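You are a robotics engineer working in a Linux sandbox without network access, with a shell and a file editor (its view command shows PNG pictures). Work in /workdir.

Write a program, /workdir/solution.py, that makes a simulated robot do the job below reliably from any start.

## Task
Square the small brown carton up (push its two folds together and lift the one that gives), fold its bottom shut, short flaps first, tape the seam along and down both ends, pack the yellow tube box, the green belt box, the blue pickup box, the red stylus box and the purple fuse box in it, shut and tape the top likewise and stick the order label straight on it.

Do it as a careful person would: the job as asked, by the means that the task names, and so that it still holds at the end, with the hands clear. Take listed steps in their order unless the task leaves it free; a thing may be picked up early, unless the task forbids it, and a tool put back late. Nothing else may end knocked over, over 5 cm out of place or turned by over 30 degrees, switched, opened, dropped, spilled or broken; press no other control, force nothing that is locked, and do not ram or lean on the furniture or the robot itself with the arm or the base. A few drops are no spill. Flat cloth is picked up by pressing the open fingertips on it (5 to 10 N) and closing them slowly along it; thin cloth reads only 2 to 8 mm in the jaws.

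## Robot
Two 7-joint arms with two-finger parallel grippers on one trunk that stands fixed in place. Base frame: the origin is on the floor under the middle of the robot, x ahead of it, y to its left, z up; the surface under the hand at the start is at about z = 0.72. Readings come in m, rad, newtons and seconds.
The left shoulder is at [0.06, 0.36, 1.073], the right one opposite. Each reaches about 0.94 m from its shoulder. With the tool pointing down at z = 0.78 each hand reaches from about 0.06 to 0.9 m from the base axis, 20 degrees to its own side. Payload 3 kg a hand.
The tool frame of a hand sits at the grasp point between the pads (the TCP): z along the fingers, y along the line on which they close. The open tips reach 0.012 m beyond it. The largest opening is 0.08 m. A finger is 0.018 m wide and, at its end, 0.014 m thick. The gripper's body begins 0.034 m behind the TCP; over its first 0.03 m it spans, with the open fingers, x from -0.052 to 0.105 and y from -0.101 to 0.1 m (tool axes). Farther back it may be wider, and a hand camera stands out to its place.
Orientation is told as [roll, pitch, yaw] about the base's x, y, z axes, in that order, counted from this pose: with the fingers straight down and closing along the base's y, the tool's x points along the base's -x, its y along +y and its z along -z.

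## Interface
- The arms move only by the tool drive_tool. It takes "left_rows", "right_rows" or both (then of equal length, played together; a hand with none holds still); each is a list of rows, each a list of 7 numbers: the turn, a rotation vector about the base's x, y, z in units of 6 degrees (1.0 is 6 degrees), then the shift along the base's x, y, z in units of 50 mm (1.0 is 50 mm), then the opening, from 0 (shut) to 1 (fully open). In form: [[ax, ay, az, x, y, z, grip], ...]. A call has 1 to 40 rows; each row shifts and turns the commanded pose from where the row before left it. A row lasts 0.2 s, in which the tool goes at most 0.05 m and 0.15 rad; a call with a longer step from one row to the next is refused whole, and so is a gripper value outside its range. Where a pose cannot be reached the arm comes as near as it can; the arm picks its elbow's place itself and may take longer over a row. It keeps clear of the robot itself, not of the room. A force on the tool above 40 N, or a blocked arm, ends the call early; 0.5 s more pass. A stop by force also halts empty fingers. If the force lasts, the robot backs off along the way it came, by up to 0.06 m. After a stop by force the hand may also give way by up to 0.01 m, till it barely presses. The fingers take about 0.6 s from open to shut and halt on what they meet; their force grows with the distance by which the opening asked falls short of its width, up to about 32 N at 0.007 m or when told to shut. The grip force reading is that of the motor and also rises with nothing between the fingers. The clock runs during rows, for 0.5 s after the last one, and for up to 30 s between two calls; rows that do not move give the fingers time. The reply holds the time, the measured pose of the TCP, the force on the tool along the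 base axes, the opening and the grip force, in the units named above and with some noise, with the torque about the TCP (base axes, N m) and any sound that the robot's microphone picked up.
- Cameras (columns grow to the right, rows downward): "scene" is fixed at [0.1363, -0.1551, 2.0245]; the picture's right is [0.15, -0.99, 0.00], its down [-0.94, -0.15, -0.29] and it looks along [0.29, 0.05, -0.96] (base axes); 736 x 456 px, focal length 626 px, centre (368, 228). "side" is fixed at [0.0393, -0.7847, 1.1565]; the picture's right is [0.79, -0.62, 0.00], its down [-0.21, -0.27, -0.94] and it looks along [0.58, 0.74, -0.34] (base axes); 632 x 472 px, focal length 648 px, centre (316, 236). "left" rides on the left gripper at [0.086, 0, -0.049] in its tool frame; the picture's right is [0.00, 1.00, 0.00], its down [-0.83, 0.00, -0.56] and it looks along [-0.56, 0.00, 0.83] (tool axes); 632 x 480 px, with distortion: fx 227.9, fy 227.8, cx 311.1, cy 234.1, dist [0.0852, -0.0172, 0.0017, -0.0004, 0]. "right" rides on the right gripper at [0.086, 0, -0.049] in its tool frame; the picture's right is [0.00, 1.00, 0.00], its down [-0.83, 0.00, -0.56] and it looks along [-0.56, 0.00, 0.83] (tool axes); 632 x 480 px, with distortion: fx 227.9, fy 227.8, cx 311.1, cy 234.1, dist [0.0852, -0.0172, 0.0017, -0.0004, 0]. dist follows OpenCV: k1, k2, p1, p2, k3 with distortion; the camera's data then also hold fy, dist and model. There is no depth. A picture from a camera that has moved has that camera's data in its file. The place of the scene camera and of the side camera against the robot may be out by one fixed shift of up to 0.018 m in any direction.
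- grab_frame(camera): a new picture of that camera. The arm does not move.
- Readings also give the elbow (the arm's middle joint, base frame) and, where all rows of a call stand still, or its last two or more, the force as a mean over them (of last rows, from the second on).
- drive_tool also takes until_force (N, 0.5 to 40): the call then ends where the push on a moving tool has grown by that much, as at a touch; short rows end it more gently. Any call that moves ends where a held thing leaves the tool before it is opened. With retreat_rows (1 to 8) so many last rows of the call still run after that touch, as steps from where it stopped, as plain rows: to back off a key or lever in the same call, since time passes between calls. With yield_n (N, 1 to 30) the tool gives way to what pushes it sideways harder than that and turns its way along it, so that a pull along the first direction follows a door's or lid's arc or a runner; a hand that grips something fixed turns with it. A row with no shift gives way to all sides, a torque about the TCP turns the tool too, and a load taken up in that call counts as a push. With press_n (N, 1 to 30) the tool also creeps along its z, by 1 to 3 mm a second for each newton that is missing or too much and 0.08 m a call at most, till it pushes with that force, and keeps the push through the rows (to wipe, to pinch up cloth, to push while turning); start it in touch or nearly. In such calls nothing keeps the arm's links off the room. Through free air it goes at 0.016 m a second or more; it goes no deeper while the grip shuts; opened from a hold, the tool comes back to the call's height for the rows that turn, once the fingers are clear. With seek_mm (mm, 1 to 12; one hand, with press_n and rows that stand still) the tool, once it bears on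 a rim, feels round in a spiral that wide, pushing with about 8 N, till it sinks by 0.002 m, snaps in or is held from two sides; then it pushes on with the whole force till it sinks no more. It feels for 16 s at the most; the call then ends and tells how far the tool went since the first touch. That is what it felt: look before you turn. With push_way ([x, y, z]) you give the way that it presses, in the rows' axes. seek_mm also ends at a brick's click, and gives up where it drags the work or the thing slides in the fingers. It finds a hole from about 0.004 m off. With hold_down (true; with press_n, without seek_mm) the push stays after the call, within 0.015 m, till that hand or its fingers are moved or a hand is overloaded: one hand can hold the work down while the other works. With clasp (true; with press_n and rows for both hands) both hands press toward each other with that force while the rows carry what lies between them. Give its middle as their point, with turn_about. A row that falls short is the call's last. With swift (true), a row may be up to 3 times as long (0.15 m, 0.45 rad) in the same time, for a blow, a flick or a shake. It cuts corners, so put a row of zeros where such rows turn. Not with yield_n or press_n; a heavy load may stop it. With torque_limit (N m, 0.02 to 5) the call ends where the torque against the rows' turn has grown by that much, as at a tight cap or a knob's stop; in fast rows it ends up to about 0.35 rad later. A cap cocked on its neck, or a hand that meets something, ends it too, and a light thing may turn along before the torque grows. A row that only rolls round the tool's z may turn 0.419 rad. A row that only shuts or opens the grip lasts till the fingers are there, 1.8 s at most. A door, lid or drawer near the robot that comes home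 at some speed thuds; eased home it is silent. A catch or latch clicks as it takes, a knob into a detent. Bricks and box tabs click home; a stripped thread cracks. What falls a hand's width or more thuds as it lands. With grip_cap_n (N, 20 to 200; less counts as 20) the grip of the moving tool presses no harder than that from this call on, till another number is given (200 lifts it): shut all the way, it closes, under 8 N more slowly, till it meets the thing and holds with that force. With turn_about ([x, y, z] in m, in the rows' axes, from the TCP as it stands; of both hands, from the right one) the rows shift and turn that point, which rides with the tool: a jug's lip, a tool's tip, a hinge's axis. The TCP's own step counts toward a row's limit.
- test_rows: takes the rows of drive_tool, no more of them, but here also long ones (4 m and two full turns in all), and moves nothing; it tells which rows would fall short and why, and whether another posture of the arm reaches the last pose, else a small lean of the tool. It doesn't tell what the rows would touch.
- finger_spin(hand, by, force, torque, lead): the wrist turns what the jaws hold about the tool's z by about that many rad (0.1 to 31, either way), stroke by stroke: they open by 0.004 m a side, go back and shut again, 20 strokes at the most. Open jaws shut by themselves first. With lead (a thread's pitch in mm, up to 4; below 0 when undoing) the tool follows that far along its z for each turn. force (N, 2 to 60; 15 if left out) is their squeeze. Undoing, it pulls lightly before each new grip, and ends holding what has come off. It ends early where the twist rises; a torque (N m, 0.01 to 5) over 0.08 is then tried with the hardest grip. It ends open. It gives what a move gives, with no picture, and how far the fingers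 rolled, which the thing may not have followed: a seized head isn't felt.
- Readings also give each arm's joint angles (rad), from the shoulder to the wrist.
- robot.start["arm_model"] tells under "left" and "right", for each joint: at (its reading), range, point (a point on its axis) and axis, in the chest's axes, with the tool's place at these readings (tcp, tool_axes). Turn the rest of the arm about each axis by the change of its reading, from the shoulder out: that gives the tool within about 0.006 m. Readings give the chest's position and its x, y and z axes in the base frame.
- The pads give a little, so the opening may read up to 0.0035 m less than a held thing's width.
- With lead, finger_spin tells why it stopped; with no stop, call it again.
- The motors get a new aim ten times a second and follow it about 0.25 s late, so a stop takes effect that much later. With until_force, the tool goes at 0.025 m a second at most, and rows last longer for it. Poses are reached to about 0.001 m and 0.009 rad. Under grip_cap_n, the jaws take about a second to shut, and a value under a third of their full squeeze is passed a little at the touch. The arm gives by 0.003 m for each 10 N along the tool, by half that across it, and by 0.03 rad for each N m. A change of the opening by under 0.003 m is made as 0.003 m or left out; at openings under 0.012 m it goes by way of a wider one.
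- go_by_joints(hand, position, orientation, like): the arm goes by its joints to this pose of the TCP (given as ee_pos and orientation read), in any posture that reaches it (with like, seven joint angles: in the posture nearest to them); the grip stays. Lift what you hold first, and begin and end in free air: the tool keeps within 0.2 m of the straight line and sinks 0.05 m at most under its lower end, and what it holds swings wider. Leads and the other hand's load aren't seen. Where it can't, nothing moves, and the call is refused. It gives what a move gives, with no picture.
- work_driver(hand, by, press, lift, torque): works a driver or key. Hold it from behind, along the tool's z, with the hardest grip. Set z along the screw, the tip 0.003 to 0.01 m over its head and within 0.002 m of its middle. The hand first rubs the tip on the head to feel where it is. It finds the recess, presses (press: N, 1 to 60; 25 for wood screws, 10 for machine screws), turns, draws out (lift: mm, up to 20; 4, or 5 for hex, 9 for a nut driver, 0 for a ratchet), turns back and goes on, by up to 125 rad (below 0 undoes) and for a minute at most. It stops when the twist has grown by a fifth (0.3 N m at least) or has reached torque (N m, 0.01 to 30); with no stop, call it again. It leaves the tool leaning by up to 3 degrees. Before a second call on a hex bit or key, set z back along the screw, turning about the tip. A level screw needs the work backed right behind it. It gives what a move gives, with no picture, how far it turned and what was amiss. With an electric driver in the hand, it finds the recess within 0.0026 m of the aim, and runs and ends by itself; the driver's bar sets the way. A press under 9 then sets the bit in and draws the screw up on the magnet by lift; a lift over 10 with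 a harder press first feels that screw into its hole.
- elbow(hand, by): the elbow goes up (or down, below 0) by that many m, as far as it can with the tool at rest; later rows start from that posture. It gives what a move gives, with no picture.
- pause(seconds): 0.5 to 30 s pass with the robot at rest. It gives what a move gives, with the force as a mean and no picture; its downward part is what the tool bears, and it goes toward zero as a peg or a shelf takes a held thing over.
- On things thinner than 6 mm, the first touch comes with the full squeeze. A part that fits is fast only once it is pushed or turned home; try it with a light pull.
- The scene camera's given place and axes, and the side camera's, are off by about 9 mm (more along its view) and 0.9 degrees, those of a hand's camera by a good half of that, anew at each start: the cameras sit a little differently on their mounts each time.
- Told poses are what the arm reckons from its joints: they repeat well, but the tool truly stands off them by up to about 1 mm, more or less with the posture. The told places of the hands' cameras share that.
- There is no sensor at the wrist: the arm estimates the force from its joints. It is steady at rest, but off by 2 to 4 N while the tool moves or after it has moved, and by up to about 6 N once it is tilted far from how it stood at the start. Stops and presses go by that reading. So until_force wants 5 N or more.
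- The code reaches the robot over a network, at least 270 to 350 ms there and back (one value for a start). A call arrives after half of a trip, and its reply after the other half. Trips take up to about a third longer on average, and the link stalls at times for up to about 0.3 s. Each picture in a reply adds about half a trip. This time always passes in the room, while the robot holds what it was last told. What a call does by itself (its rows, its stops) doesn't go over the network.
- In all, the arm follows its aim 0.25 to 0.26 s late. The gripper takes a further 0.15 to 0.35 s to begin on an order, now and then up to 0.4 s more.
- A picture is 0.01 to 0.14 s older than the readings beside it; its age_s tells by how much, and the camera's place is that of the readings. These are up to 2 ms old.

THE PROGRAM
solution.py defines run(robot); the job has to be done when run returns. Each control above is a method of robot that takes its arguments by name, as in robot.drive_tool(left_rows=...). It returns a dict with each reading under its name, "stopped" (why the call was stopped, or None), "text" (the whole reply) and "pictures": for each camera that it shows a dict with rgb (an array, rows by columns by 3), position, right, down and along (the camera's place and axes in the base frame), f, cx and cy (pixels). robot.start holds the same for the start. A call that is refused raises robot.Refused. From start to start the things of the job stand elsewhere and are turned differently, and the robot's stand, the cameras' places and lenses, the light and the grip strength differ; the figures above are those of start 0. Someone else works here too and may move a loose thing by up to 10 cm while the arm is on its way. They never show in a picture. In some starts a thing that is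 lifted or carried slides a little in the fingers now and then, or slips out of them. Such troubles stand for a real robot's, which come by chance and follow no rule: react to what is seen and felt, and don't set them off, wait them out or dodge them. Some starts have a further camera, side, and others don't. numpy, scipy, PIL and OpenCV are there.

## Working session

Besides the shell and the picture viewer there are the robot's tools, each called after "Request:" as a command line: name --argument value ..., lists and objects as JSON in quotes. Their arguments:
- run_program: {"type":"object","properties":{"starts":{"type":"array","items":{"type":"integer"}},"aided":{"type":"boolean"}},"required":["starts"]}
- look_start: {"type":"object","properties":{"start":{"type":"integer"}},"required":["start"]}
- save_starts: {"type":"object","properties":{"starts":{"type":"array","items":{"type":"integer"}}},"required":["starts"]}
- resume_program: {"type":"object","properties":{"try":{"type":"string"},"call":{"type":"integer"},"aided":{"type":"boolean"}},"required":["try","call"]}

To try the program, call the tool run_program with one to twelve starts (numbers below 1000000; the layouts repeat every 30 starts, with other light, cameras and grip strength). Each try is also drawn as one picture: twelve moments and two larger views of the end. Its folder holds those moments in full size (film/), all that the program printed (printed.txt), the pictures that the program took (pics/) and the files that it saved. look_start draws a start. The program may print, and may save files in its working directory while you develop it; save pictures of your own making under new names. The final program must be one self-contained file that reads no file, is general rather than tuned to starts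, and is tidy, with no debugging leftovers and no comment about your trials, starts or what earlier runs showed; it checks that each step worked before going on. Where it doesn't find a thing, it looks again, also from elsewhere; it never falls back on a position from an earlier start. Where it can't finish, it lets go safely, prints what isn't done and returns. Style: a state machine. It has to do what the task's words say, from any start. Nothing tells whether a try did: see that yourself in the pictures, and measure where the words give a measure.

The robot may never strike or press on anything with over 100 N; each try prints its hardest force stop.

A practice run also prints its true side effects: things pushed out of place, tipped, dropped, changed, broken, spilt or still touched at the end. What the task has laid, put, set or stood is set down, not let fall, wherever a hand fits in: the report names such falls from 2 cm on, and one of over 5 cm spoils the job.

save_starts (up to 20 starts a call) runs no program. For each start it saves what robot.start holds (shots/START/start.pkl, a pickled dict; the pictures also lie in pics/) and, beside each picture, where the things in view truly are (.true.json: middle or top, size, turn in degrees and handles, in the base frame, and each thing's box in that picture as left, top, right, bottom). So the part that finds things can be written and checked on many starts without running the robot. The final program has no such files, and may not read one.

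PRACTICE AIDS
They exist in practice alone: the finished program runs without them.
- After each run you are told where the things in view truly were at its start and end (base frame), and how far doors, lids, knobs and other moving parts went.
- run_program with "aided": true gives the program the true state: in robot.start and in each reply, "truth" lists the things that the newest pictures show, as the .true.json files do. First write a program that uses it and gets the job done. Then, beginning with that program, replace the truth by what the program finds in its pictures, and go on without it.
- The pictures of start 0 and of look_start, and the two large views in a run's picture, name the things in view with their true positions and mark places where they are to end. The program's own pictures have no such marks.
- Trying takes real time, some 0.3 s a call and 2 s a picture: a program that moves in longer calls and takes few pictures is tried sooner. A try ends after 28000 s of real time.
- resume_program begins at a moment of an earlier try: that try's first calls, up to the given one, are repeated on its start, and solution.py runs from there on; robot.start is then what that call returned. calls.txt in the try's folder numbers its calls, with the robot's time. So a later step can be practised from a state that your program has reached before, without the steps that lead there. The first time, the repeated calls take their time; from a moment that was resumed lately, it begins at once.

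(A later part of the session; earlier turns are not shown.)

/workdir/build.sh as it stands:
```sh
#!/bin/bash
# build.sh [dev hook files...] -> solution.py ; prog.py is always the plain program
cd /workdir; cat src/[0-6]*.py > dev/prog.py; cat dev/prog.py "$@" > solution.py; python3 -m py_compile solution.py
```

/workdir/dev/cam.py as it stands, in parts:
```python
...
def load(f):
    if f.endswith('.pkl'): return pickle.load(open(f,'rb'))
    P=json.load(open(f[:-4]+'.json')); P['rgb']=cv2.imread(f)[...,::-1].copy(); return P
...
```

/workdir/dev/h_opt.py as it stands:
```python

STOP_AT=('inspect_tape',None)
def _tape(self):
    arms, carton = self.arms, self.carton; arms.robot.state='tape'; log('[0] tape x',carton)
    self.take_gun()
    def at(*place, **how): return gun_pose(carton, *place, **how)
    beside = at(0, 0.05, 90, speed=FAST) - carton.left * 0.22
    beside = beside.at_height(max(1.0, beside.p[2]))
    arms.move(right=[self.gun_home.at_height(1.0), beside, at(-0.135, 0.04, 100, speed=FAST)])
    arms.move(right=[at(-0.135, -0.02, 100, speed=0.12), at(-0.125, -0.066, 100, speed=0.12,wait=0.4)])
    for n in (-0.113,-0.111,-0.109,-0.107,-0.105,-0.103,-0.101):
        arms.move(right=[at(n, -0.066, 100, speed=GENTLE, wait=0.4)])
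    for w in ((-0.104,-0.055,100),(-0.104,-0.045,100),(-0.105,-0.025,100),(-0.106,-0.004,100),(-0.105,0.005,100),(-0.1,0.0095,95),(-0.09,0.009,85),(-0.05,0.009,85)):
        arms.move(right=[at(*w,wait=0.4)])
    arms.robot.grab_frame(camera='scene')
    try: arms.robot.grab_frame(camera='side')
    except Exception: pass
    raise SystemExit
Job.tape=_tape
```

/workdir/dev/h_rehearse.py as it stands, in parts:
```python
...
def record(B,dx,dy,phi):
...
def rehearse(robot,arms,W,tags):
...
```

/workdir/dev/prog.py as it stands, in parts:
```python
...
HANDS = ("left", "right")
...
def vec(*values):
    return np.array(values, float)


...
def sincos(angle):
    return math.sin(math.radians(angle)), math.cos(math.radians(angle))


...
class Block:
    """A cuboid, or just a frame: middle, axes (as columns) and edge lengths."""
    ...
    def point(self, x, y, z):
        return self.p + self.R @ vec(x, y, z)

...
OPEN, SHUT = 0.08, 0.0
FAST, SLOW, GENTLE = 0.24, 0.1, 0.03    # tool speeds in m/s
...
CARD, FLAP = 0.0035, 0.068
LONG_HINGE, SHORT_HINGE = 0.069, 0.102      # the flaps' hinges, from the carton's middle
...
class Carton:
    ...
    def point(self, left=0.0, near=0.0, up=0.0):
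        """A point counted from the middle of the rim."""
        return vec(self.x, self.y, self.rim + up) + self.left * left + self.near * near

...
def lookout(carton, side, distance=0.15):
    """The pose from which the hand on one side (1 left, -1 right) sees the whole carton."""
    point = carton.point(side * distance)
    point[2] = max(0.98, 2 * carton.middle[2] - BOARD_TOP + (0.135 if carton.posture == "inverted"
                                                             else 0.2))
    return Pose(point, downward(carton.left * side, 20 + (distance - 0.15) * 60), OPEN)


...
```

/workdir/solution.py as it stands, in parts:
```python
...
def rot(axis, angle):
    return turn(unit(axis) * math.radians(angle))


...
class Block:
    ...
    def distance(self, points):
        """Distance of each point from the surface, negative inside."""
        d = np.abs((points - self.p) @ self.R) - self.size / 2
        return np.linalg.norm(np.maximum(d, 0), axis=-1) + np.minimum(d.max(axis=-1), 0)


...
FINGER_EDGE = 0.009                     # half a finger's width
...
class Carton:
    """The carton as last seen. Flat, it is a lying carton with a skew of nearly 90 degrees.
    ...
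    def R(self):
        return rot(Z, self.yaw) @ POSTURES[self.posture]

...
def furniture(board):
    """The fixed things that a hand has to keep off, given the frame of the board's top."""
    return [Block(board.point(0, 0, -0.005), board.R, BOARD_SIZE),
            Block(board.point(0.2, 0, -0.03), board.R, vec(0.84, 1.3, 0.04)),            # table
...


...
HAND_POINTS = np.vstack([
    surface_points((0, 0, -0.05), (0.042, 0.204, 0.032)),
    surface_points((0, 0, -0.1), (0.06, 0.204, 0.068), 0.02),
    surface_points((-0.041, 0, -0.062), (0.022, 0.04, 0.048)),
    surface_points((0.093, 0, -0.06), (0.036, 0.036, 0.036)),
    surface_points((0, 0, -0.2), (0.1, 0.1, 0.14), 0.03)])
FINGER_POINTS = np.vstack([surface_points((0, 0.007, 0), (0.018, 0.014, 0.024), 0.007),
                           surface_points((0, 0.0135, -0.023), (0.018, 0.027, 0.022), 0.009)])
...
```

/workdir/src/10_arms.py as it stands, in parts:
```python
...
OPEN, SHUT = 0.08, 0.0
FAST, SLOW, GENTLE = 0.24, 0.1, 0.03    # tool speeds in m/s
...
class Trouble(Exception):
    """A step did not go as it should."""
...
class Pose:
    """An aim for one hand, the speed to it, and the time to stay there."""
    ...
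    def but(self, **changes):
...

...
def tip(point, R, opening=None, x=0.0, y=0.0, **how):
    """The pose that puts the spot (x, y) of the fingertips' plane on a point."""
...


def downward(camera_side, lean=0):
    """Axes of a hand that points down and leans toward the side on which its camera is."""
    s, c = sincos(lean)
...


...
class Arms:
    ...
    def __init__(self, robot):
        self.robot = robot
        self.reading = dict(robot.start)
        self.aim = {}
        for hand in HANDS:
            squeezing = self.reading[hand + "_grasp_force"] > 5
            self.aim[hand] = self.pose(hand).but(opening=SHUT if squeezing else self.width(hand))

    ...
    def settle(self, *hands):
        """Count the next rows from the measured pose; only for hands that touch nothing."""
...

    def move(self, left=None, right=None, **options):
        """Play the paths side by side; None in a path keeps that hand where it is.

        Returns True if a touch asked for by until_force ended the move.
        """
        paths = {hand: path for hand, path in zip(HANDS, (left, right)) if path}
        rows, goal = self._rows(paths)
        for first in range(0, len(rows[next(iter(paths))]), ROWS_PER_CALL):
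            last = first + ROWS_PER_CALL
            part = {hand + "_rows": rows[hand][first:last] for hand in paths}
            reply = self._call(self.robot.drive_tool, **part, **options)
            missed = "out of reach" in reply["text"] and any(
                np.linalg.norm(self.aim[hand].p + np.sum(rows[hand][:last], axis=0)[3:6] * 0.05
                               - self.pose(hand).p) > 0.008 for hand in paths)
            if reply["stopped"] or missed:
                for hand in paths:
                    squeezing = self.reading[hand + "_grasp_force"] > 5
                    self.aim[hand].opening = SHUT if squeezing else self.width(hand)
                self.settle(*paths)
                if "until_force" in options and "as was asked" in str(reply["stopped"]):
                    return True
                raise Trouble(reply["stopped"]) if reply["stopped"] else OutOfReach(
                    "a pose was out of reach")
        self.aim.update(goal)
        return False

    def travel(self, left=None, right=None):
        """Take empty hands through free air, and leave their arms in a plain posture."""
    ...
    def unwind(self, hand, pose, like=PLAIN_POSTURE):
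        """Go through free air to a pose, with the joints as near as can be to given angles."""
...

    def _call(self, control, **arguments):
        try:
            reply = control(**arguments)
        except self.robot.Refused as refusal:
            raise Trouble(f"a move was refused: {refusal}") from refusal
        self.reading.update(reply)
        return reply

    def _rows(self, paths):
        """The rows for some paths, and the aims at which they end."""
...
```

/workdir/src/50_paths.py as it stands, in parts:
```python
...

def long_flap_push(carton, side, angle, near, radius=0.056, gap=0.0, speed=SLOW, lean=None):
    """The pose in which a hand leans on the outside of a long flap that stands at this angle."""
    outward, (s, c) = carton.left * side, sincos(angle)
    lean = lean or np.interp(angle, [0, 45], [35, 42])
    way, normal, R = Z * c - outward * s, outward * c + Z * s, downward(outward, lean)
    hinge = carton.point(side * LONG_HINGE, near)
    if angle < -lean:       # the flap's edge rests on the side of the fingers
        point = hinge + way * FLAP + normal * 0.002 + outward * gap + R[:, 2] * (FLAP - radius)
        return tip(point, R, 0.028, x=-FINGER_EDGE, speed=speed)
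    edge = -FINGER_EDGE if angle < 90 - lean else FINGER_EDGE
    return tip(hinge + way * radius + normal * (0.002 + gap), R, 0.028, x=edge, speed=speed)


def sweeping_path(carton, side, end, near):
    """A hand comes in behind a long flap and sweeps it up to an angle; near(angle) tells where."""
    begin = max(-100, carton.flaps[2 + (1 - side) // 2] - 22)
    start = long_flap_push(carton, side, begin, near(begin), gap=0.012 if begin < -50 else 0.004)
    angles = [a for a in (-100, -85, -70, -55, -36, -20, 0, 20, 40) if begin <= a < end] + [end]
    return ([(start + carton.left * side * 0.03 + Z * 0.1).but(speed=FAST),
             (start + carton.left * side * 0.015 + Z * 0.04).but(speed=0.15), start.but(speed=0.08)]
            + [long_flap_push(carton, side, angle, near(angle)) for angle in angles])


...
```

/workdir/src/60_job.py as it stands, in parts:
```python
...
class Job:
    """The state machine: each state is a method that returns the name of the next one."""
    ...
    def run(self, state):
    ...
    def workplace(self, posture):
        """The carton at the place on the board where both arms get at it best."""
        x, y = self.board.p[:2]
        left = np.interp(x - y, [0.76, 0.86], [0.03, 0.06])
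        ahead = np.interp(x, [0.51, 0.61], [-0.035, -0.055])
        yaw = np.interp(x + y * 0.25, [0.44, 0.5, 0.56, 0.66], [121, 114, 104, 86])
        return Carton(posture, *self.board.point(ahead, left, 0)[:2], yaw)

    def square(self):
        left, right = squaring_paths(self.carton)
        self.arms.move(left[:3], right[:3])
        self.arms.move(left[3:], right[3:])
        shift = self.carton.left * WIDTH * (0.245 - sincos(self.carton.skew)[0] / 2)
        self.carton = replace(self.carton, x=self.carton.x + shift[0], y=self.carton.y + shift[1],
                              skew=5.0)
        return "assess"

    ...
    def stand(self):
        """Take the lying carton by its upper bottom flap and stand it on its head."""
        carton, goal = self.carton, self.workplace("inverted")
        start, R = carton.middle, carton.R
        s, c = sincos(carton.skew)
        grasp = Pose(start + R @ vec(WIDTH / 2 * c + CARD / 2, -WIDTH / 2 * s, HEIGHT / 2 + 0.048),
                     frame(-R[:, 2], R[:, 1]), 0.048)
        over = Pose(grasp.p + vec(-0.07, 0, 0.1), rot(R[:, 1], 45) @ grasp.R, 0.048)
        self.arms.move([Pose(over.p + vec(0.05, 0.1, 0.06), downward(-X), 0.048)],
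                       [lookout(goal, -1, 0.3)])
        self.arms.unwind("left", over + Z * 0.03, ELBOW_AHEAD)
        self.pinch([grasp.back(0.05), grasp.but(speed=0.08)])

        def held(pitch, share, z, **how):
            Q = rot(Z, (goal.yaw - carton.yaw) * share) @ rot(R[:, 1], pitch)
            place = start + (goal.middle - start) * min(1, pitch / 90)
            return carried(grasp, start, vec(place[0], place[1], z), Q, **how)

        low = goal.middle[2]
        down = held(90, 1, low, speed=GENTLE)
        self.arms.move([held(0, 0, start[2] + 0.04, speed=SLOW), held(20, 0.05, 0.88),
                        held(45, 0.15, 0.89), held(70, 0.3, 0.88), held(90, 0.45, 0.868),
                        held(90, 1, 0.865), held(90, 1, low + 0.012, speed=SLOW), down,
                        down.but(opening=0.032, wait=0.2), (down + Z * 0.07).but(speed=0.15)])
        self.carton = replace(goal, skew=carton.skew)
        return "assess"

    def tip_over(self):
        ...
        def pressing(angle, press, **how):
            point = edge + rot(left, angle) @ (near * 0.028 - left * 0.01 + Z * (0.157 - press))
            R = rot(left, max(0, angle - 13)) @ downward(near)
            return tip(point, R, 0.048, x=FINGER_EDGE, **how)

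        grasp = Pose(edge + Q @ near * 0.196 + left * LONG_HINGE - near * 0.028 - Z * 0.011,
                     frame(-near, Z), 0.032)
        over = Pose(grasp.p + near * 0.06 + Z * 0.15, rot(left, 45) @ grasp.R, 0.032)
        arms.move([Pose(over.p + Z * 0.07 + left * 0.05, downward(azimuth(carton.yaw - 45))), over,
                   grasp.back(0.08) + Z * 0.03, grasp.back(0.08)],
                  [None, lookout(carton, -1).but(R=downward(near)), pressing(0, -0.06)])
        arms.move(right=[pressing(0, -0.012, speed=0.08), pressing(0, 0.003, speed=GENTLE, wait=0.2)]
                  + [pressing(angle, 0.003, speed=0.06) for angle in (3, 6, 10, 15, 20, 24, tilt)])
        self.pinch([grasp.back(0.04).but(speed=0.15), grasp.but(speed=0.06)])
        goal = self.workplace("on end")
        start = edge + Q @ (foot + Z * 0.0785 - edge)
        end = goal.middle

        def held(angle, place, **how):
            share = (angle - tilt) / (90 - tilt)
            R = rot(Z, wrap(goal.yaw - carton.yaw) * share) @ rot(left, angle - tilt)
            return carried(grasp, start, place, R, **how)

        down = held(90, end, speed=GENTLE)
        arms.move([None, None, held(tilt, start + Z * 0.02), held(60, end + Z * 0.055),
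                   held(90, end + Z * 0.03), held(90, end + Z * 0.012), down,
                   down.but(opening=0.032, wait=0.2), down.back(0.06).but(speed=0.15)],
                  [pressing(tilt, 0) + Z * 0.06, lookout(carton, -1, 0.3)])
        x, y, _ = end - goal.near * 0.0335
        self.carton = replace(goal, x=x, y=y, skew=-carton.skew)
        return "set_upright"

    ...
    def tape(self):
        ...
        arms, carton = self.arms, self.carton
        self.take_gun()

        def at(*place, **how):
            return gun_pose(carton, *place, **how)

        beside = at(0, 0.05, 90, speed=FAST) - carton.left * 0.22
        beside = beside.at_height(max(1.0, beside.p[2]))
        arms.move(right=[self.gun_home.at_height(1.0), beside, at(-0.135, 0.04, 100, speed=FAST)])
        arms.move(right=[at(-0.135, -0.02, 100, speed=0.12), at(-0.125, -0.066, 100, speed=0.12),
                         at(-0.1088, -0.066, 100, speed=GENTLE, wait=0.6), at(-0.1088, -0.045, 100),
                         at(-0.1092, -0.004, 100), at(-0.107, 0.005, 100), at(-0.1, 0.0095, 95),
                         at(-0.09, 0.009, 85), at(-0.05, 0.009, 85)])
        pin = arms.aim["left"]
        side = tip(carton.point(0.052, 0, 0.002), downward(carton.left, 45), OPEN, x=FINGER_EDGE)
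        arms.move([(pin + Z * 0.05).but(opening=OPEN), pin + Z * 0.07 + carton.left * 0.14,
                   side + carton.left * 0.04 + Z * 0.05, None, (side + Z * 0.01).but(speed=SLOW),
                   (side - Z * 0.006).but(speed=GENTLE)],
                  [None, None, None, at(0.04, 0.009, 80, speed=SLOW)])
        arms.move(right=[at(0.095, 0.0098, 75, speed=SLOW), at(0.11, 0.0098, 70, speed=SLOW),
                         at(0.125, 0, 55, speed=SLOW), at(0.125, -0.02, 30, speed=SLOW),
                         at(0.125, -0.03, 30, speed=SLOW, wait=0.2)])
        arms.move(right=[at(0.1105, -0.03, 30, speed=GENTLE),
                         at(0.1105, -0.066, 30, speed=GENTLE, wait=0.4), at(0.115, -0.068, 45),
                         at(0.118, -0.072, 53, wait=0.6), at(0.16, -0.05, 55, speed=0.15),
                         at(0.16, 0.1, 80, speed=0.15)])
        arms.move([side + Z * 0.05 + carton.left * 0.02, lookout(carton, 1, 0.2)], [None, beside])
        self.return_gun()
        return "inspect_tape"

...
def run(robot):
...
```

```bash
cd /workdir; cat dev/h_rehearse.py; sed -n 1,80p dev/kin.py
```

```text
# ---- dev: rehearsal with test_rows
class RecArms(Arms):
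    def __init__(s):
        s.aim={'left':Pose(vec(0.44,0.14,1.06),downward(-X),0.08),'right':Pose(vec(0.44,-0.32,1.06),downward(-X),0.08)}; s.W=[]; s.tag=''
    def width(s,h): return 0.0032 if h=='left' else 0.022
    def settle(s,*h): pass
    def unwind(s,h,pose): s.move(**{h:[pose]})
    def move(s,left=None,right=None,**o):
        for a,b in itertools.zip_longest(left or [],right or []):
            for h,x in (('left',a),('right',b)):
                if x: s.aim[h]=x.but(opening=x.opening if x.opening is not None else s.aim[h].opening)
            s.W.append((s.tag,s.aim['left'],s.aim['right']))
class FakeEyes:
    def look(s,*c): return []
    def find_carton(s,v,e,b): return e
    def find_gun(s,v,b): return Block(b.point(0.038,-0.319,0.044),np.eye(3))
    def find_label(s,v,b): return Block(b.point(0.063,-0.208,0.075),np.eye(3))
    def taped(s,*a): return True
    def labelled(s,*a): return True
def record(B,dx,dy,phi):
    j=Job.__new__(Job); j.arms=RecArms(); j.eyes=FakeEyes(); j.board=Block(vec(*B,0.73),np.eye(3)); j.boxes={}; j.packed=[]; j.done=set(); j.gun_home=None
    j.workplace=lambda po: Carton(po,B[0]+dx,B[1]+dy,phi)
    j.carton=Carton('lying',B[0]-0.025,B[1]+0.016,0,5)
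    def do(*names):
        for n in names: j.arms.tag=n+('T' if j.carton.posture=='upright' else ''); getattr(j,n)()
    do('assess','stand','assess','fold_short','assess','fold_long','tape','inspect_tape','tip_over','set_upright','assess','spread','assess')
    j.arms.tag='pack'; j.arms.move(right=[lookout(j.carton,-1,0.25)])
    for it in list(ITEMS.values())[1:4]:
        r=packing_reach(it); p=Pose(j.carton.point(it.left,r),downward(j.carton.near*-np.sign(r)))
        j.arms.move([Pose(vec(B[0],B[1]+0.3,0.95),downward(Y)),p.at_height(0.94),p.at_height(0.787),p.at_height(0.96)])
    j.packed=list(ITEMS)
    do('assess','fold_short','assess','fold_long','tape','inspect_tape','label','inspect_label')
    return j.arms.W
def rehearse(robot,arms,W,tags):
    ks=[k for k,w in enumerate(W) if w[0] in tags]; k0=ks[0]
    pts=[(k-k0,W[k][1],W[k][2]) for k in [k0-1]+ks]
    if tags[0].startswith('tape'): pts=[(-2,W[k0-1][1]+Z*0.1,W[k0-1][2])]+pts[:38]
    for tol in (0.001,0.01,0.02,0.03,0.045,0.06):
        now=dict(arms.aim); rows={h:[] for h in HANDS}; lab=[]
        for n,(k,*g) in enumerate(pts):
            legs={h:Leg(h,now[h],x) for h,x in zip(HANDS,g)}
            size=max(np.linalg.norm(l.shift)+0.15*np.linalg.norm(l.swing+l.rest) for l in legs.values())
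            if size<tol: continue
            c=2 if any(l.swing.any() for l in legs.values()) else 1
            for h,l in legs.items(): rows[h]+=l.rows(c,0); now[h]=l.goal
            lab+=[k]*c
        if len(lab)<=40: break
    try: t=robot.test_rows(left_rows=rows['left'],right_rows=rows['right'])['text']
    except robot.Refused as e: return 'REFUSED '+str(e)[:100]
    if 'fall short' not in t: return None
    import re
    t=re.sub(r'; no clear posture[^)]*|; another posture[^)]*| \(1 is at the shoulder\)| hand would fall short','',t.replace('\n',' '))
    t=re.sub(r'row ((\d+, )*\d+)',lambda m:'@'+','.join(str(lab[int(x)-1]) for x in m.group(1).split(', ')),t)
    return t[:260]
def run(robot):
    import time
    T={t['name']:t for t in robot.start['truth']}
    B=np.array(T['packing job board']['centre'][:2]) if 'packing job board' in T else np.array(T['label feeder']['centre'][:2])-[0.101,-0.208]
    j=Job(robot); j.board=Block(vec(*B,0.73),np.eye(3)); c=j.workplace('upright'); arms=j.arms
    arms.move([Pose(vec(0.44, 0.14, 1.06), downward(-X), OPEN)],[Pose(vec(0.44, -0.32, 1.06), downward(-X), OPEN)])
    arms.move([lookout(c,1)],[lookout(c,-1)]); arms.settle(*HANDS); t0=time.time()
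    for dphi in PHIS:
        cand=(B,c.x-B[0],c.y-B[1],c.yaw+dphi); W=record(*cand); print('B',B,'cand',np.round(cand[1:],3))
        for tags in STEPTAGS:
            r=rehearse(robot,arms,W,tags)
            if r: print('   ',tags[0],r,flush=True)
    print('real',time.time()-t0)
PHIS=(0,-12,12)
STEPTAGS=(('stand',),('fold_short',),('fold_long',),('tape',),('inspect_tape',),('tip_over',),('set_upright',),('spreadT',),('pack',),('fold_shortT',),('fold_longT',),('tapeT',),('inspect_tapeT',),('labelT',))
import pickle, sys
sys.path.insert(0,'/workdir/dev')
from lib import *
AM=pickle.load(open('/workdir/shots/0/start.pkl','rb'))['arm_model']
CH=V(0,0,1.0731)
def rodr(a,t):
    K=np.array([[0,-a[2],a[1]],[a[2],0,-a[0]],[-a[1],a[0],0]]); return np.eye(3)+math.sin(t)*K+(1-math.cos(t))*K@K
class Arm:
    def __init__(s,h):
        m=AM[h]; s.h=h; s.at=np.array(m['at']); s.P=np.array(m['point'])+CH; s.A=np.array([unit(a) for a in m['axis']])
        s.tcp=np.array(m['tcp'])+CH; s.R=Rot.from_matrix(np.array(m['tool_axes']).T).as_matrix(); s.rng=np.array(m['range'])
    def fk(s,q):
        R=np.eye(3); t=np.zeros(3); P=[];A=[]
        for i in range(7):
            P.append(R@s.P[i]+t); A.append(R@s.A[i])
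            Ri=rodr(s.A[i],q[i]-s.at[i]); t=t+R@(s.P[i]-Ri@s.P[i]); R=R@Ri
        return R@s.tcp+t,R@s.R,np.array(P),np.array(A)
    def ik(s,p,R,q,it=60,k=0.06):
        q=np.array(q,float); mid=s.rng.mean(1); half=(s.rng[:,1]-s.rng[:,0])/2
        for n in range(it):
            pc,Rc,P,A=s.fk(q); e=np.r_[p-pc,0.3*rotvec(R@Rc.T)]
            J=np.vstack([np.cross(A,pc-P).T,0.3*A.T])
            Ji=J.T@np.linalg.inv(J@J.T+4e-4*np.eye(6))
            u=(q-mid)/half; g=-(u**7)*4-0.1*u
            N=np.linalg.svd(J)[2][-1]
            dq=Ji@e+N*np.clip((N@g)*k,-0.03,0.03)*(n<it-4)
            dq*=min(1,0.15/(np.abs(dq).max()+1e-9))
            q=np.clip(q+dq,s.rng[:,0],s.rng[:,1])
        pc,Rc,P,A=s.fk(q)
        return q,np.linalg.norm(p-pc)+0.3*np.linalg.norm(rotvec(R@Rc.T))
    def margin(s,q): 
        m=np.minimum(q-s.rng[:,0],s.rng[:,1]-q); return m.min(),int(m.argmin())+1
    def path(s,W,q=None,it=14):
        q=s.at.copy() if q is None else q; out=[]
        p0,R0_,_,_=s.fk(q)
        for p,R in W:
            a=rotvec(R@R0_.T); n=max(1,math.ceil(max(np.linalg.norm(p-p0)/0.06,np.linalg.norm(a)/0.3))); worst=0; wm=(9,0)
            for k in range(1,n+1):
                q,e=s.ik(p0+(p-p0)*k/n,Rot.from_rotvec(a*k/n).as_matrix()@R0_,q,it); worst=max(worst,e); wm=min(wm,s.margin(q))
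            out.append((q,worst,wm)); p0,R0_=p,R
        return out
ARM={h:Arm(h) for h in ('left','right')}
def rep(h,W,q=None):
    o=ARM[h].path(W,q)
    for (p,R),(q,e,m) in zip(W,o):
        print(h[0],np.round(p,3),'z',np.round(R[:,2],2),'x',np.round(R[:,0],2),'err %.3f marg %.2f j%d'%(e,*m),'q',np.round(q,2))
    return o[-1][0]
```

```bash
cd /workdir; python3 - <<'E'
import re
p='src/60_job.py'; s=open(p).read()
s=s.replace('''        left = np.interp(x - y, [0.76, 0.86], [0.03, 0.06])
        ahead = np.interp(x, [0.51, 0.61], [-0.035, -0.055])
        yaw = np.interp(x + y * 0.25, [0.44, 0.5, 0.56, 0.66], [121, 114, 104, 86])
''','''        left = np.interp(y, [-0.2, -0.1, 0], [0.06, 0.04, np.interp(x, [0.56, 0.66], [0.04, 0])])
        ahead = np.interp(x, [0.46, 0.61], [-0.01, -0.055])
        yaw = np.interp(x + y * 0.2, [0.45, 0.66], [120, 86])
''')
s=s.replace('''        carton, goal = self.carton, self.workplace("inverted")
''','''        carton, goal = self.carton, self.workplace("inverted")
        goal.yaw += 4       # folding the short flaps turns it back
''')
old=s[s.index('        arms.move(right=[at(-0.135, -0.02, 100, speed=0.12), at(-0.125'):s.index('        side = tip(carton.point(0.052')]
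new='''        arms.move(right=[at(-0.135, -0.02, 100, speed=0.12), at(-0.125, -0.066, 100, speed=0.12)])
        arms.move(right=[at(-0.103, -0.066, 100, speed=GENTLE, wait=0.6), at(-0.1045, -0.045, 100),
                         at(-0.106, -0.004, 100), at(-0.105, 0.004, 100), at(-0.1, 0.008, 95),
                         at(-0.09, 0.008, 85), at(-0.05, 0.008, 85)])
        if "rip" not in arms.heard:
            raise Trouble("the tape did not catch")
        pin = arms.aim["left"].but(opening=OPEN)
'''
s=s.replace(old,new)
s=s.replace('''[(pin + Z * 0.05).but(opening=OPEN), pin + Z * 0.07''','''[pin + Z * 0.05, pin + Z * 0.07''')
s=s.replace('(side - Z * 0.006).but(speed=GENTLE)]','(side - Z * 0.0045).but(speed=GENTLE)]')
s=s.replace('at(0.04, 0.009, 80, speed=SLOW)])','at(0.04, 0.008, 80, speed=SLOW)])')
s=s.replace('''        arms.move(right=[pressing(0, -0.012, speed=0.08), pressing(0, 0.003, speed=GENTLE, wait=0.2)]
                  + [pressing(angle, 0.003, speed=0.06) for angle in (3, 6, 10, 15, 20, 24, tilt)])
''','''        arms.move(right=[pressing(0, -0.012, speed=0.08, wait=0.2)])
        arms.settle("right")
        arms.move(right=[pressing(0, 0.004, speed=GENTLE, wait=0.2)])
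        arms.move(right=[pressing(angle, 0.004, speed=0.06) for angle in (3, 6, 10, 15, 20, 24, tilt)])
''')
open(p,'w').write(s)
p='src/10_arms.py'; s=open(p).read()
s=s.replace('''        self.aim = {}
        for hand in HANDS:''','''        self.aim = {}
        self.heard = ""         # the sounds during the last move
        for hand in HANDS:''')
s=s.replace('''        rows, goal = self._rows(paths)
        for first''','''        rows, goal = self._rows(paths)
        self.heard = ""
        for first''')
s=s.replace('''        self.reading.update(reply)
        return reply''','''        self.reading.update(reply)
        self.heard += "".join(line for line in reply["text"].splitlines() if line.startswith("heard"))
        return reply''')
open(p,'w').write(s)
p='dev/h_rehearse.py'; s=open(p).read()
s=s.replace("def unwind(s,h,pose): s.move(**{h:[pose]})","def unwind(s,h,pose,like=None): s.move(**{h:[pose]})\n    heard='rip'\n    def travel(s,left=None,right=None): s.move(left and [left],right and [right])")
s=s[:s.index('def run(robot)')]+'''def run(robot):
    import time
    j=Job(robot); arms=j.arms; F=open('log.txt','w')
    arms.move([Pose(vec(0.44, 0.14, 1.06), downward(-X), OPEN)],[Pose(vec(0.44, -0.32, 1.06), downward(-X), OPEN)]); t0=time.time()
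    for B in BS:
        j.board=Block(vec(*B,0.73),np.eye(3)); c=j.workplace('upright')
        arms.travel(lookout(c,1),lookout(c,-1))
        cand=(B,c.x-B[0],c.y-B[1],c.yaw); W=record(*cand); print('B',B,'cand',np.round(cand[1:],3),file=F)
        for tags in STEPTAGS:
            r=rehearse(robot,arms,W,tags)
            if r: print('   ',tags[0],r,flush=True,file=F)
    print('real',time.time()-t0)
BS=[(.46,-.05),(.46,-.1),(.51,0),(.51,-.1),(.51,-.2),(.56,0),(.56,-.1),(.56,-.2),(.61,0),(.61,-.15),(.66,0),(.66,-.1),(.66,-.2)]
STEPTAGS=(('fold_short',),('fold_long',),('tape',),('inspect_tape',),('tip_over',),('set_upright',),('spreadT',),('pack',),('fold_shortT',),('fold_longT',),('tapeT',),('inspect_tapeT',),('labelT',))
'''
open(p,'w').write(s)
E
./build.sh dev/h_rehearse.py; grep -n "heard" runs/055_start3/calls.txt | head -3
```

```text
(no output)
```

Request:
run_program --starts '[6]' --aided true

```text
start 6: the program ran to its end; ended at 105 s after 183 calls; force stops 0; side effects: none; picture: runs/056_start6/film.png
truly, at the start (base frame, m): small brown carton middle [0.635, -0.082, 0.732], turned -90.0 degrees; yellow tube box middle [0.854, 0.085, 0.742], turned 112.0 degrees; small brown carton inside top [0.598, -0.083, 0.801], turned -90.0 degrees; green belt box middle [0.705, 0.105, 0.741], turned -90.0 degrees; blue pickup box middle [0.819, 0.2, 0.745], turned 20.0 degrees; red stylus box middle [0.62, 0.07, 0.743], turned -90.0 degrees; purple fuse box middle [0.554, 0.093, 0.741], turned 40.0 degrees; order label middle [0.723, -0.408, 0.805], turned -90.0 degrees; small brown carton back wall middle [0.635, -0.217, 0.74], turned to 178.0 degrees (shut 90.0, open 0.0); small brown carton back bottom flap middle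 [0.557, -0.217, 0.74], turned to 0.0 degrees (shut 90.0, open 0.0); small brown carton right bottom flap middle [0.561, -0.25, 0.734], turned to -0.0 degrees (shut 90.0, open 0.0); small brown carton back top flap middle [0.713, -0.217, 0.74], turned to 0.0 degrees (shut 90.0, open 0.0); packing job board middle [0.66, -0.2, 0.725], turned -90.0 degrees; small brown carton front bottom flap middle [0.557, -0.082, 0.732], turned to 0.0 degrees (shut 90.0, open 0.0); small brown carton left wall middle [0.635, -0.05, 0.738], turned to 2.0 degrees (shut 90.0, open 0.0); small brown carton front top flap middle [0.713, -0.082, 0.732], turned to 0.0 degrees (shut 90.0, open 0.0)
truly, at the end (base frame, m): small brown carton middle [0.635, -0.082, 0.732], turned -90.0 degrees; yellow tube box middle [0.854, 0.085, 0.742], turned 112.0 degrees; small brown carton inside top [0.598, -0.083, 0.801], turned -90.0 degrees; green belt box middle [0.705, 0.105, 0.741], turned -90.0 degrees; blue pickup box middle [0.819, 0.2, 0.745], turned 20.0 degrees; red stylus box middle [0.62, 0.07, 0.743], turned -90.0 degrees; purple fuse box middle [0.554, 0.093, 0.741], turned 40.0 degrees; order label middle [0.723, -0.408, 0.805], turned -90.0 degrees; small brown carton right wall middle [0.635, -0.25, 0.734], turned to 2.0 degrees (shut 90.0, open 0.0); small brown carton back wall middle [0.635, -0.217, 0.74], turned to 178.0 degrees (shut 90.0, open 0.0); small brown carton left wall middle [0.635, -0.05, 0.738], turned to 2.0 degrees (shut 90.0, open 0.0); small brown carton left bottom flap middle [0.561, -0.05, 0.738], turned to 0.0 degrees (shut 90.0, open 0.0); small brown carton right bottom flap middle [0.561, -0.25, 0.734], turned to -0.0 degrees (shut 90.0, open 0.0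); small brown carton back bottom flap middle [0.557, -0.217, 0.74], turned to 0.0 degrees (shut 90.0, open 0.0); small brown carton right top flap middle [0.709, -0.25, 0.734], turned to -0.0 degrees (shut 90.0, open 0.0); small brown carton front bottom flap middle [0.557, -0.082, 0.732], turned to 0.0 degrees (shut 90.0, open 0.0)
truly, parts that move: small brown carton back wall turns from 90 (shut) to 0 (open) degrees: 178 at the start, 178 to 178 on the way, 178 at the end; small brown carton back bottom flap turns from 90 (shut) to 0 (open) degrees: 0 at the start, 0 to 0 on the way, 0 at the end; small brown carton right bottom flap turns from 90 (shut) to 0 (open) degrees: -0 at the start, -0 to -0 on the way, -0 at the end; small brown carton back top flap turns from 90 (shut) to 0 (open) degrees: 0 at the start, 0 to 0 on the way, 0 at the end; small brown carton front bottom flap turns from 90 (shut) to 0 (open) degrees: 0 at the start, 0 to 0 on the way, 0 at the end; small brown carton left wall turns from 90 (shut) to 0 (open) degrees: 2 at the start, 2 to 2 on the way, 2 at the end; small brown carton front top flap turns from 90 (shut) to 0 (open) degrees: 0 at the start, 0 to 0 on the way, 0 at the end; small brown carton left bottom flap turns from 90 (shut) to 0 (open) degrees: 0 at the start, 0 to 0 on the way, 0 at the end
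real 667.2547404766083
```

```bash
cd /workdir; cut -c1-200 runs/056_start6/log.txt
```

```text
B (0.46, -0.05) cand [-1.0e-02  4.0e-02  1.2e+02]
    tapeT left: @35,36 (@35: joint 6, 7 at its end; short by 0.016 m and 0.035 rad)
B (0.46, -0.1) cand [-1.0e-02  4.0e-02  1.2e+02]
    tapeT left: @19,20,21,22,23,24,25,26,27,28,29,30,31,32,33,34 (@19: joint 6 at its end; short by 0.017 m and 0.332 rad)
B (0.51, 0) cand [-2.50000e-02  4.00000e-02  1.10286e+02]
B (0.51, -0.1) cand [-2.50000e-02  4.00000e-02  1.13524e+02]
B (0.51, -0.2) cand [-2.50000e-02  6.00000e-02  1.16762e+02]
    tip_over left: @2,3,4,5,6,7,8,9,10,11,12,13 (@2: the arm would meet the robot's body; short by 0.022 m and 0.14 rad)
B (0.56, 0) cand [-4.0000e-02  4.0000e-02  1.0219e+02]
B (0.56, -0.1) cand [-4.00000e-02  4.00000e-02  1.05429e+02]
B (0.56, -0.2) cand [-4.00000e-02  6.00000e-02  1.08667e+02]
B (0.61, 0) cand [-5.5000e-02  2.0000e-02  9.4095e+01]
    tip_over right: @16 (@16: the arm is stretched; short by 0.064 m and 0.0 rad)
B (0.61, -0.15) cand [-5.5000e-02  5.0000e-02  9.8952e+01]
B (0.66, 0) cand [-5.5e-02  0.0e+00  8.6e+01]
    tip_over right: @11,12,13,14,16 (@11: the arm is stretched; short by 0.005 m and 0.035 rad)
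B (0.66, -0.1) cand [-5.5000e-02  4.0000e-02  8.9238e+01]
    tip_over right: @12,14,16 (@12: the arm is stretched; short by 0.004 m and 0.017 rad)
B (0.66, -0.2) cand [-5.5000e-02  6.0000e-02  9.2476e+01]
```

```bash
cd /workdir; python3 - <<'E'
p='src/60_job.py'; s=open(p).read()
a=s.index("        x, y = self.board.p[:2]\n        left = np.interp"); b=s.index("    def square(self)")
s=s[:a]+'''        x, y = self.board.p[:2]
        ahead = np.interp(x, [0.46, 0.51, 0.61], [0.02, -0.02, -0.055])
        left = np.clip(np.interp(x, [0.51, 0.66], [0.04, -0.04]) - y, 0, 0.08)
        x, y, _ = self.board.point(ahead, left, 0)
        return Carton(posture, x, y, np.interp(x + 0.15 * y, [0.475, 0.555, 0.605], [113, 95, 86]))

'''+s[b:]
s=s.replace('''            R = rot(left, max(0, angle - 13)) @ downward(near)
            return tip(point, R, 0.048, x=FINGER_EDGE, **how)
''','''            return tip(point, downward(-near), 0.048, x=-FINGER_EDGE, **how)
''')
s=s.replace("[None, lookout(carton, -1).but(R=downward(near)), pressing(0, -0.06)])","[None, pressing(0, -0.12) - left * 0.1, pressing(0, -0.06)])")
s=s.replace("[pressing(tilt, 0) + Z * 0.06, lookout(carton, -1, 0.3)])","[pressing(tilt, 0) + Z * 0.05 - left * 0.02, lookout(carton, -1, 0.3)])")
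open(p,'w').write(s)
E
./build.sh dev/h_rehearse.py; cat > /tmp/cl.py <<'E'
exec(open('/workdir/solution.py').read())
for B in BS:
    j=Job.__new__(Job); j.board=Block(vec(*B,0.73),np.eye(3)); c=j.workplace('upright'); W=record(B,c.x-B[0],c.y-B[1],c.yaw)
    F=furniture(j.board)+[Block(j.board.point(0.001,-0.335,0.03),np.eye(3),vec(0.28,0.12,0.06))]; out={}
    for k,(tag,l,r) in enumerate(W):
        for h,p in (('l',l),('r',r)):
            f=FINGER_POINTS+Y*p.opening/2; pts=np.vstack([HAND_POINTS,f,f*vec(1,-1,1)])@p.R.T+p.p
            for n,b in zip('board table feeder leaflet gun'.split(),F):
                d=b.distance(pts).min()
                if d<0.02 and not (n=='gun' and tag.startswith('tape')) and not(n=='feeder' and tag=='labelT'): out[tag,h,n]=min(out.get((tag,h,n),1),d)
    print(B,np.round([c.x,c.y,c.yaw],3).tolist(),*['%s/%s/%s %.0f'%(*k,v*1000) for k,v in out.items()])
E
python3 /tmp/cl.py
```

```text
(0.46, -0.05) [0.48, 0.03, 110.862] tape/r/feeder 2 tape/r/leaflet -5 spreadT/r/feeder 11 fold_longT/r/feeder -35 tapeT/r/feeder 2 tapeT/r/leaflet -6
(0.46, -0.1) [0.48, -0.02, 112.55] tape/r/feeder 2 tape/r/leaflet -5 spreadT/r/feeder 12 fold_longT/r/feeder -35 tapeT/r/feeder 2 tapeT/r/leaflet -6
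(0.51, 0) [0.49, 0.04, 108.275] tape/r/feeder 2 tape/r/leaflet 19 spreadT/r/feeder 9 fold_longT/r/feeder 1 fold_longT/r/gun 20 tapeT/r/feeder 2 tapeT/r/leaflet -4
(0.51, -0.1) [0.49, -0.02, 110.3] tape/r/feeder 2 tape/r/leaflet 14 spreadT/r/feeder 15 fold_longT/r/feeder -6 tapeT/r/feeder 2 tapeT/r/leaflet -5
(0.51, -0.2) [0.49, -0.12, 113.0] tape/r/feeder 2 tape/r/leaflet 8 spreadT/r/feeder 16 fold_longT/r/feeder -18 tapeT/r/feeder 2 tapeT/r/leaflet -6
(0.56, 0) [0.523, 0.013, 101.862] tape/r/feeder 2 fold_longT/r/gun 0 fold_longT/r/feeder 10 tapeT/r/feeder 2 tapeT/r/leaflet 11
(0.56, -0.1) [0.523, -0.02, 102.987] tape/r/feeder 2 tapeT/r/feeder 2 tapeT/r/leaflet 10
(0.56, -0.2) [0.523, -0.12, 106.362] tape/r/feeder 2 tapeT/r/feeder 2 tapeT/r/leaflet 6
(0.61, 0) [0.555, 0.0, 95.0] tape/r/feeder 2 fold_longT/r/gun -5 tapeT/r/feeder 2
(0.61, -0.15) [0.555, -0.07, 97.363] tape/r/feeder 2 tapeT/r/feeder 2
(0.66, 0) [0.605, 0.0, 86.0] tape/r/feeder 2 fold_longT/r/gun -2 tapeT/r/feeder 2
(0.66, -0.1) [0.605, -0.04, 87.08] tape/r/feeder 2 tapeT/r/feeder 2
(0.66, -0.2) [0.605, -0.12, 89.24] tape/r/feeder 2 tapeT/r/feeder 2
```

```bash
cd /workdir; python3 - <<'E'
p='src/60_job.py'; s=open(p).read()
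s=s.replace("[0.46, 0.51, 0.61], [0.02, -0.02, -0.055]","[0.46, 0.53, 0.61], [-0.012, -0.042, -0.055]")
s=s.replace("[0.04, -0.04]) - y, 0, 0.08)","[0.04, -0.04]) - y, 0.02, 0.08)")
s=s.replace("[0.475, 0.555, 0.605], [113, 95, 86]","[0.45, 0.555, 0.605], [119, 95, 86]")
s=s.replace("at(-0.135, 0.04, 100, speed=FAST)","at(-0.13, 0.04, 100, speed=FAST)").replace("at(-0.135, -0.02, 100, speed=0.12), at(-0.125, -0.066, 100, speed=0.12)","at(-0.13, -0.02, 100, speed=0.12), at(-0.125, -0.066, 100, speed=0.12)")
open(p,'w').write(s)
p='src/50_paths.py'; s=open(p).read()
a=s.index("def long_flap_push"); b=s.index("def sweeping_path")
s=s[:a]+'''def long_flap_push(carton, side, angle, near, radius=0.056, gap=0.0, speed=SLOW):
    """The pose in which a hand leans on the outside of a long flap that stands at this angle."""
    outward, (s, c) = carton.left * side, sincos(angle)
    lean = np.interp(angle, [0, 45], [35, 42])
    way, normal, R = Z * c - outward * s, outward * c + Z * s, downward(outward, lean)
    hinge = carton.point(side * LONG_HINGE, near)
    if angle < -lean:       # the flap's edge rests on the side of the fingers
        if side < 0:        # turned, so that the low camera keeps off the label feeder
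            R = rot(Z, np.interp(angle, [-70, -36], [min(0, 82 - carton.yaw), 0])) @ R
        point = hinge + way * FLAP + normal * 0.002 + outward * gap + R[:, 2] * (FLAP - radius)
        leading = -0.014 * np.sign(round(R[:, 1] @ outward, 3))
        return tip(point, R, SHUT, x=-FINGER_EDGE, y=leading, speed=speed)
    edge = -FINGER_EDGE if angle < 90 - lean else FINGER_EDGE
    return tip(hinge + way * radius + normal * (0.002 + gap), R, 0.028, x=edge, speed=speed)


'''+s[b:]
open(p,'w').write(s)
E
./build.sh dev/h_rehearse.py; python3 /tmp/cl.py | sed 's/tapeT\?\/r\/feeder 2//g'
```

```text
(0.46, -0.05) [0.448, 0.03, 118.429]  tape/r/leaflet -3 spreadT/r/feeder 17 fold_longT/r/feeder 8  tapeT/r/leaflet -4
(0.46, -0.1) [0.448, -0.02, 119.0]  tape/r/leaflet -2 spreadT/r/feeder 17 fold_longT/r/feeder 6  tapeT/r/leaflet -4
(0.51, 0) [0.477, 0.04, 111.555]  spreadT/r/feeder 9 fold_longT/r/feeder 10 fold_longT/r/gun 16  tapeT/r/leaflet -6
(0.51, -0.1) [0.477, -0.02, 113.612]  tape/r/leaflet 18 spreadT/r/feeder 18 fold_longT/r/feeder 16  tapeT/r/leaflet -1
(0.51, -0.2) [0.477, -0.12, 117.041]  tape/r/leaflet 11 spreadT/r/feeder 17 fold_longT/r/feeder 16  tapeT/r/leaflet -6
(0.56, 0) [0.513, 0.02, 103.886]  fold_longT/r/gun 4 fold_longT/r/feeder 10  tapeT/r/leaflet 16
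(0.56, -0.1) [0.513, -0.02, 105.257]  fold_longT/r/feeder 16  tapeT/r/leaflet 15
(0.56, -0.2) [0.513, -0.12, 108.686]  fold_longT/r/feeder 16  tapeT/r/leaflet 12
(0.61, 0) [0.555, 0.02, 94.46]  fold_longT/r/gun 8 
(0.61, -0.15) [0.555, -0.07, 97.4]  
(0.66, 0) [0.605, 0.02, 86.0]  fold_longT/r/gun 11 
(0.66, -0.1) [0.605, -0.04, 87.08]  
(0.66, -0.2) [0.605, -0.12, 89.24]  
```

```bash
cd /workdir; cat > /tmp/cl2.py <<'E'
exec(open('/workdir/solution.py').read())
for B in [(0.46,-0.05),(0.51,0)]:
    j=Job.__new__(Job); j.board=Block(vec(*B,0.73),np.eye(3)); c=j.workplace('upright'); W=record(B,c.x-B[0],c.y-B[1],c.yaw)
    b=furniture(j.board)[3]; k0=[k for k,w in enumerate(W) if w[0]=='tapeT'][0]
    for k,(tag,l,p) in enumerate(W):
        if tag=='tapeT':
            pts=HAND_POINTS@p.R.T+p.p; d=b.distance(pts)
            if d.min()<0.02: print(B,k-k0,'%.0f'%(d.min()*1000),HAND_POINTS[d.argmin()].round(3),(pts[d.argmin()]-j.board.p).round(3))
E
python3 /tmp/cl2.py; python3 -c "
import json
for t in json.load(open('/workdir/shots/3/pics/000_scene.true.json')).__iter__() if False else []: pass
import glob; f=glob.glob('/workdir/shots/3/pics/*scene.true.json')[0]; T=json.load(open(f)); T=T if isinstance(T,list) else T.get('things',T)
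for t in T:
    if 'carton' not in t['name'] and 'box' not in t['name']: print(t)
"
```

```text
(0.46, -0.05) 7 18 [ 0.05 -0.05 -0.27] [ 0.331 -0.058  0.242]
(0.46, -0.05) 8 -3 [ 0.05  -0.05  -0.235] [ 0.314 -0.028  0.182]
(0.46, -0.05) 9 -3 [ 0.03  -0.082 -0.134] [0.292 0.075 0.151]
(0.46, -0.05) 10 -4 [ 0.03  -0.102 -0.134] [0.29  0.074 0.147]
(0.46, -0.05) 11 1 [ 0.05 -0.05 -0.27] [ 0.308 -0.071  0.157]
(0.46, -0.05) 12 10 [ 0.05 -0.05 -0.27] [ 0.31  -0.07   0.198]
(0.46, -0.05) 13 15 [ 0.05 -0.05 -0.27] [ 0.309 -0.07   0.206]
(0.51, 0) 8 17 [ 0.05 -0.05 -0.27] [ 0.29  -0.139  0.182]
(0.51, 0) 9 -6 [ 0.05 -0.05 -0.27] [ 0.286 -0.14   0.136]
(0.51, 0) 10 11 [ 0.05 -0.05 -0.27] [ 0.265 -0.148  0.136]
{'name': 'order label', 'centre': [0.523, -0.258, 0.805], 'size': [0.06, 0.09, 0.0], 'yaw': -90.0, 'tilt': 0, 'foot_top_z': [0.804, 0.806], 'box': [216, 319, 256, 375]}
{'name': 'packing job board', 'centre': [0.46, -0.05, 0.725], 'size': [0.78, 0.33, 0.01], 'yaw': -90.0, 'tilt': 0, 'foot_top_z': [0.72, 0.73], 'box': [137, 180, 549, 432]}
```

View /workdir/start0/pics/000_side.png

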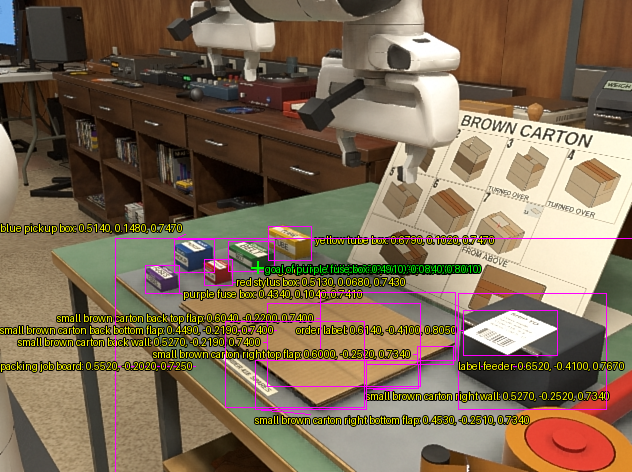

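```bash
cd /workdir; python3 - <<'E'
p='src/60_job.py'; s=open(p).read()
s=s.replace("[0.46, 0.53, 0.61], [-0.012, -0.042, -0.055]","[0.46, 0.51, 0.61], [-0.02, -0.042, -0.055]")
s=s.replace("[0.45, 0.555, 0.605], [119, 95, 86]","[0.44, 0.555, 0.605], [121, 95, 86]")
s=s.replace("arms.move([side + Z * 0.05 + carton.left * 0.02, lookout(carton, 1, 0.2)], [None, beside])","arms.move([side + Z * 0.06 + carton.left * 0.03], [None, beside])\n        arms.travel(lookout(carton, 1, 0.2))")
open(p,'w').write(s)
E
printf '\nMAX_TROUBLES=1\n' > dev/h_opt.py; ./build.sh dev/h_log.py dev/h_truth.py dev/h_opt.py
```

```text
(no output)
```

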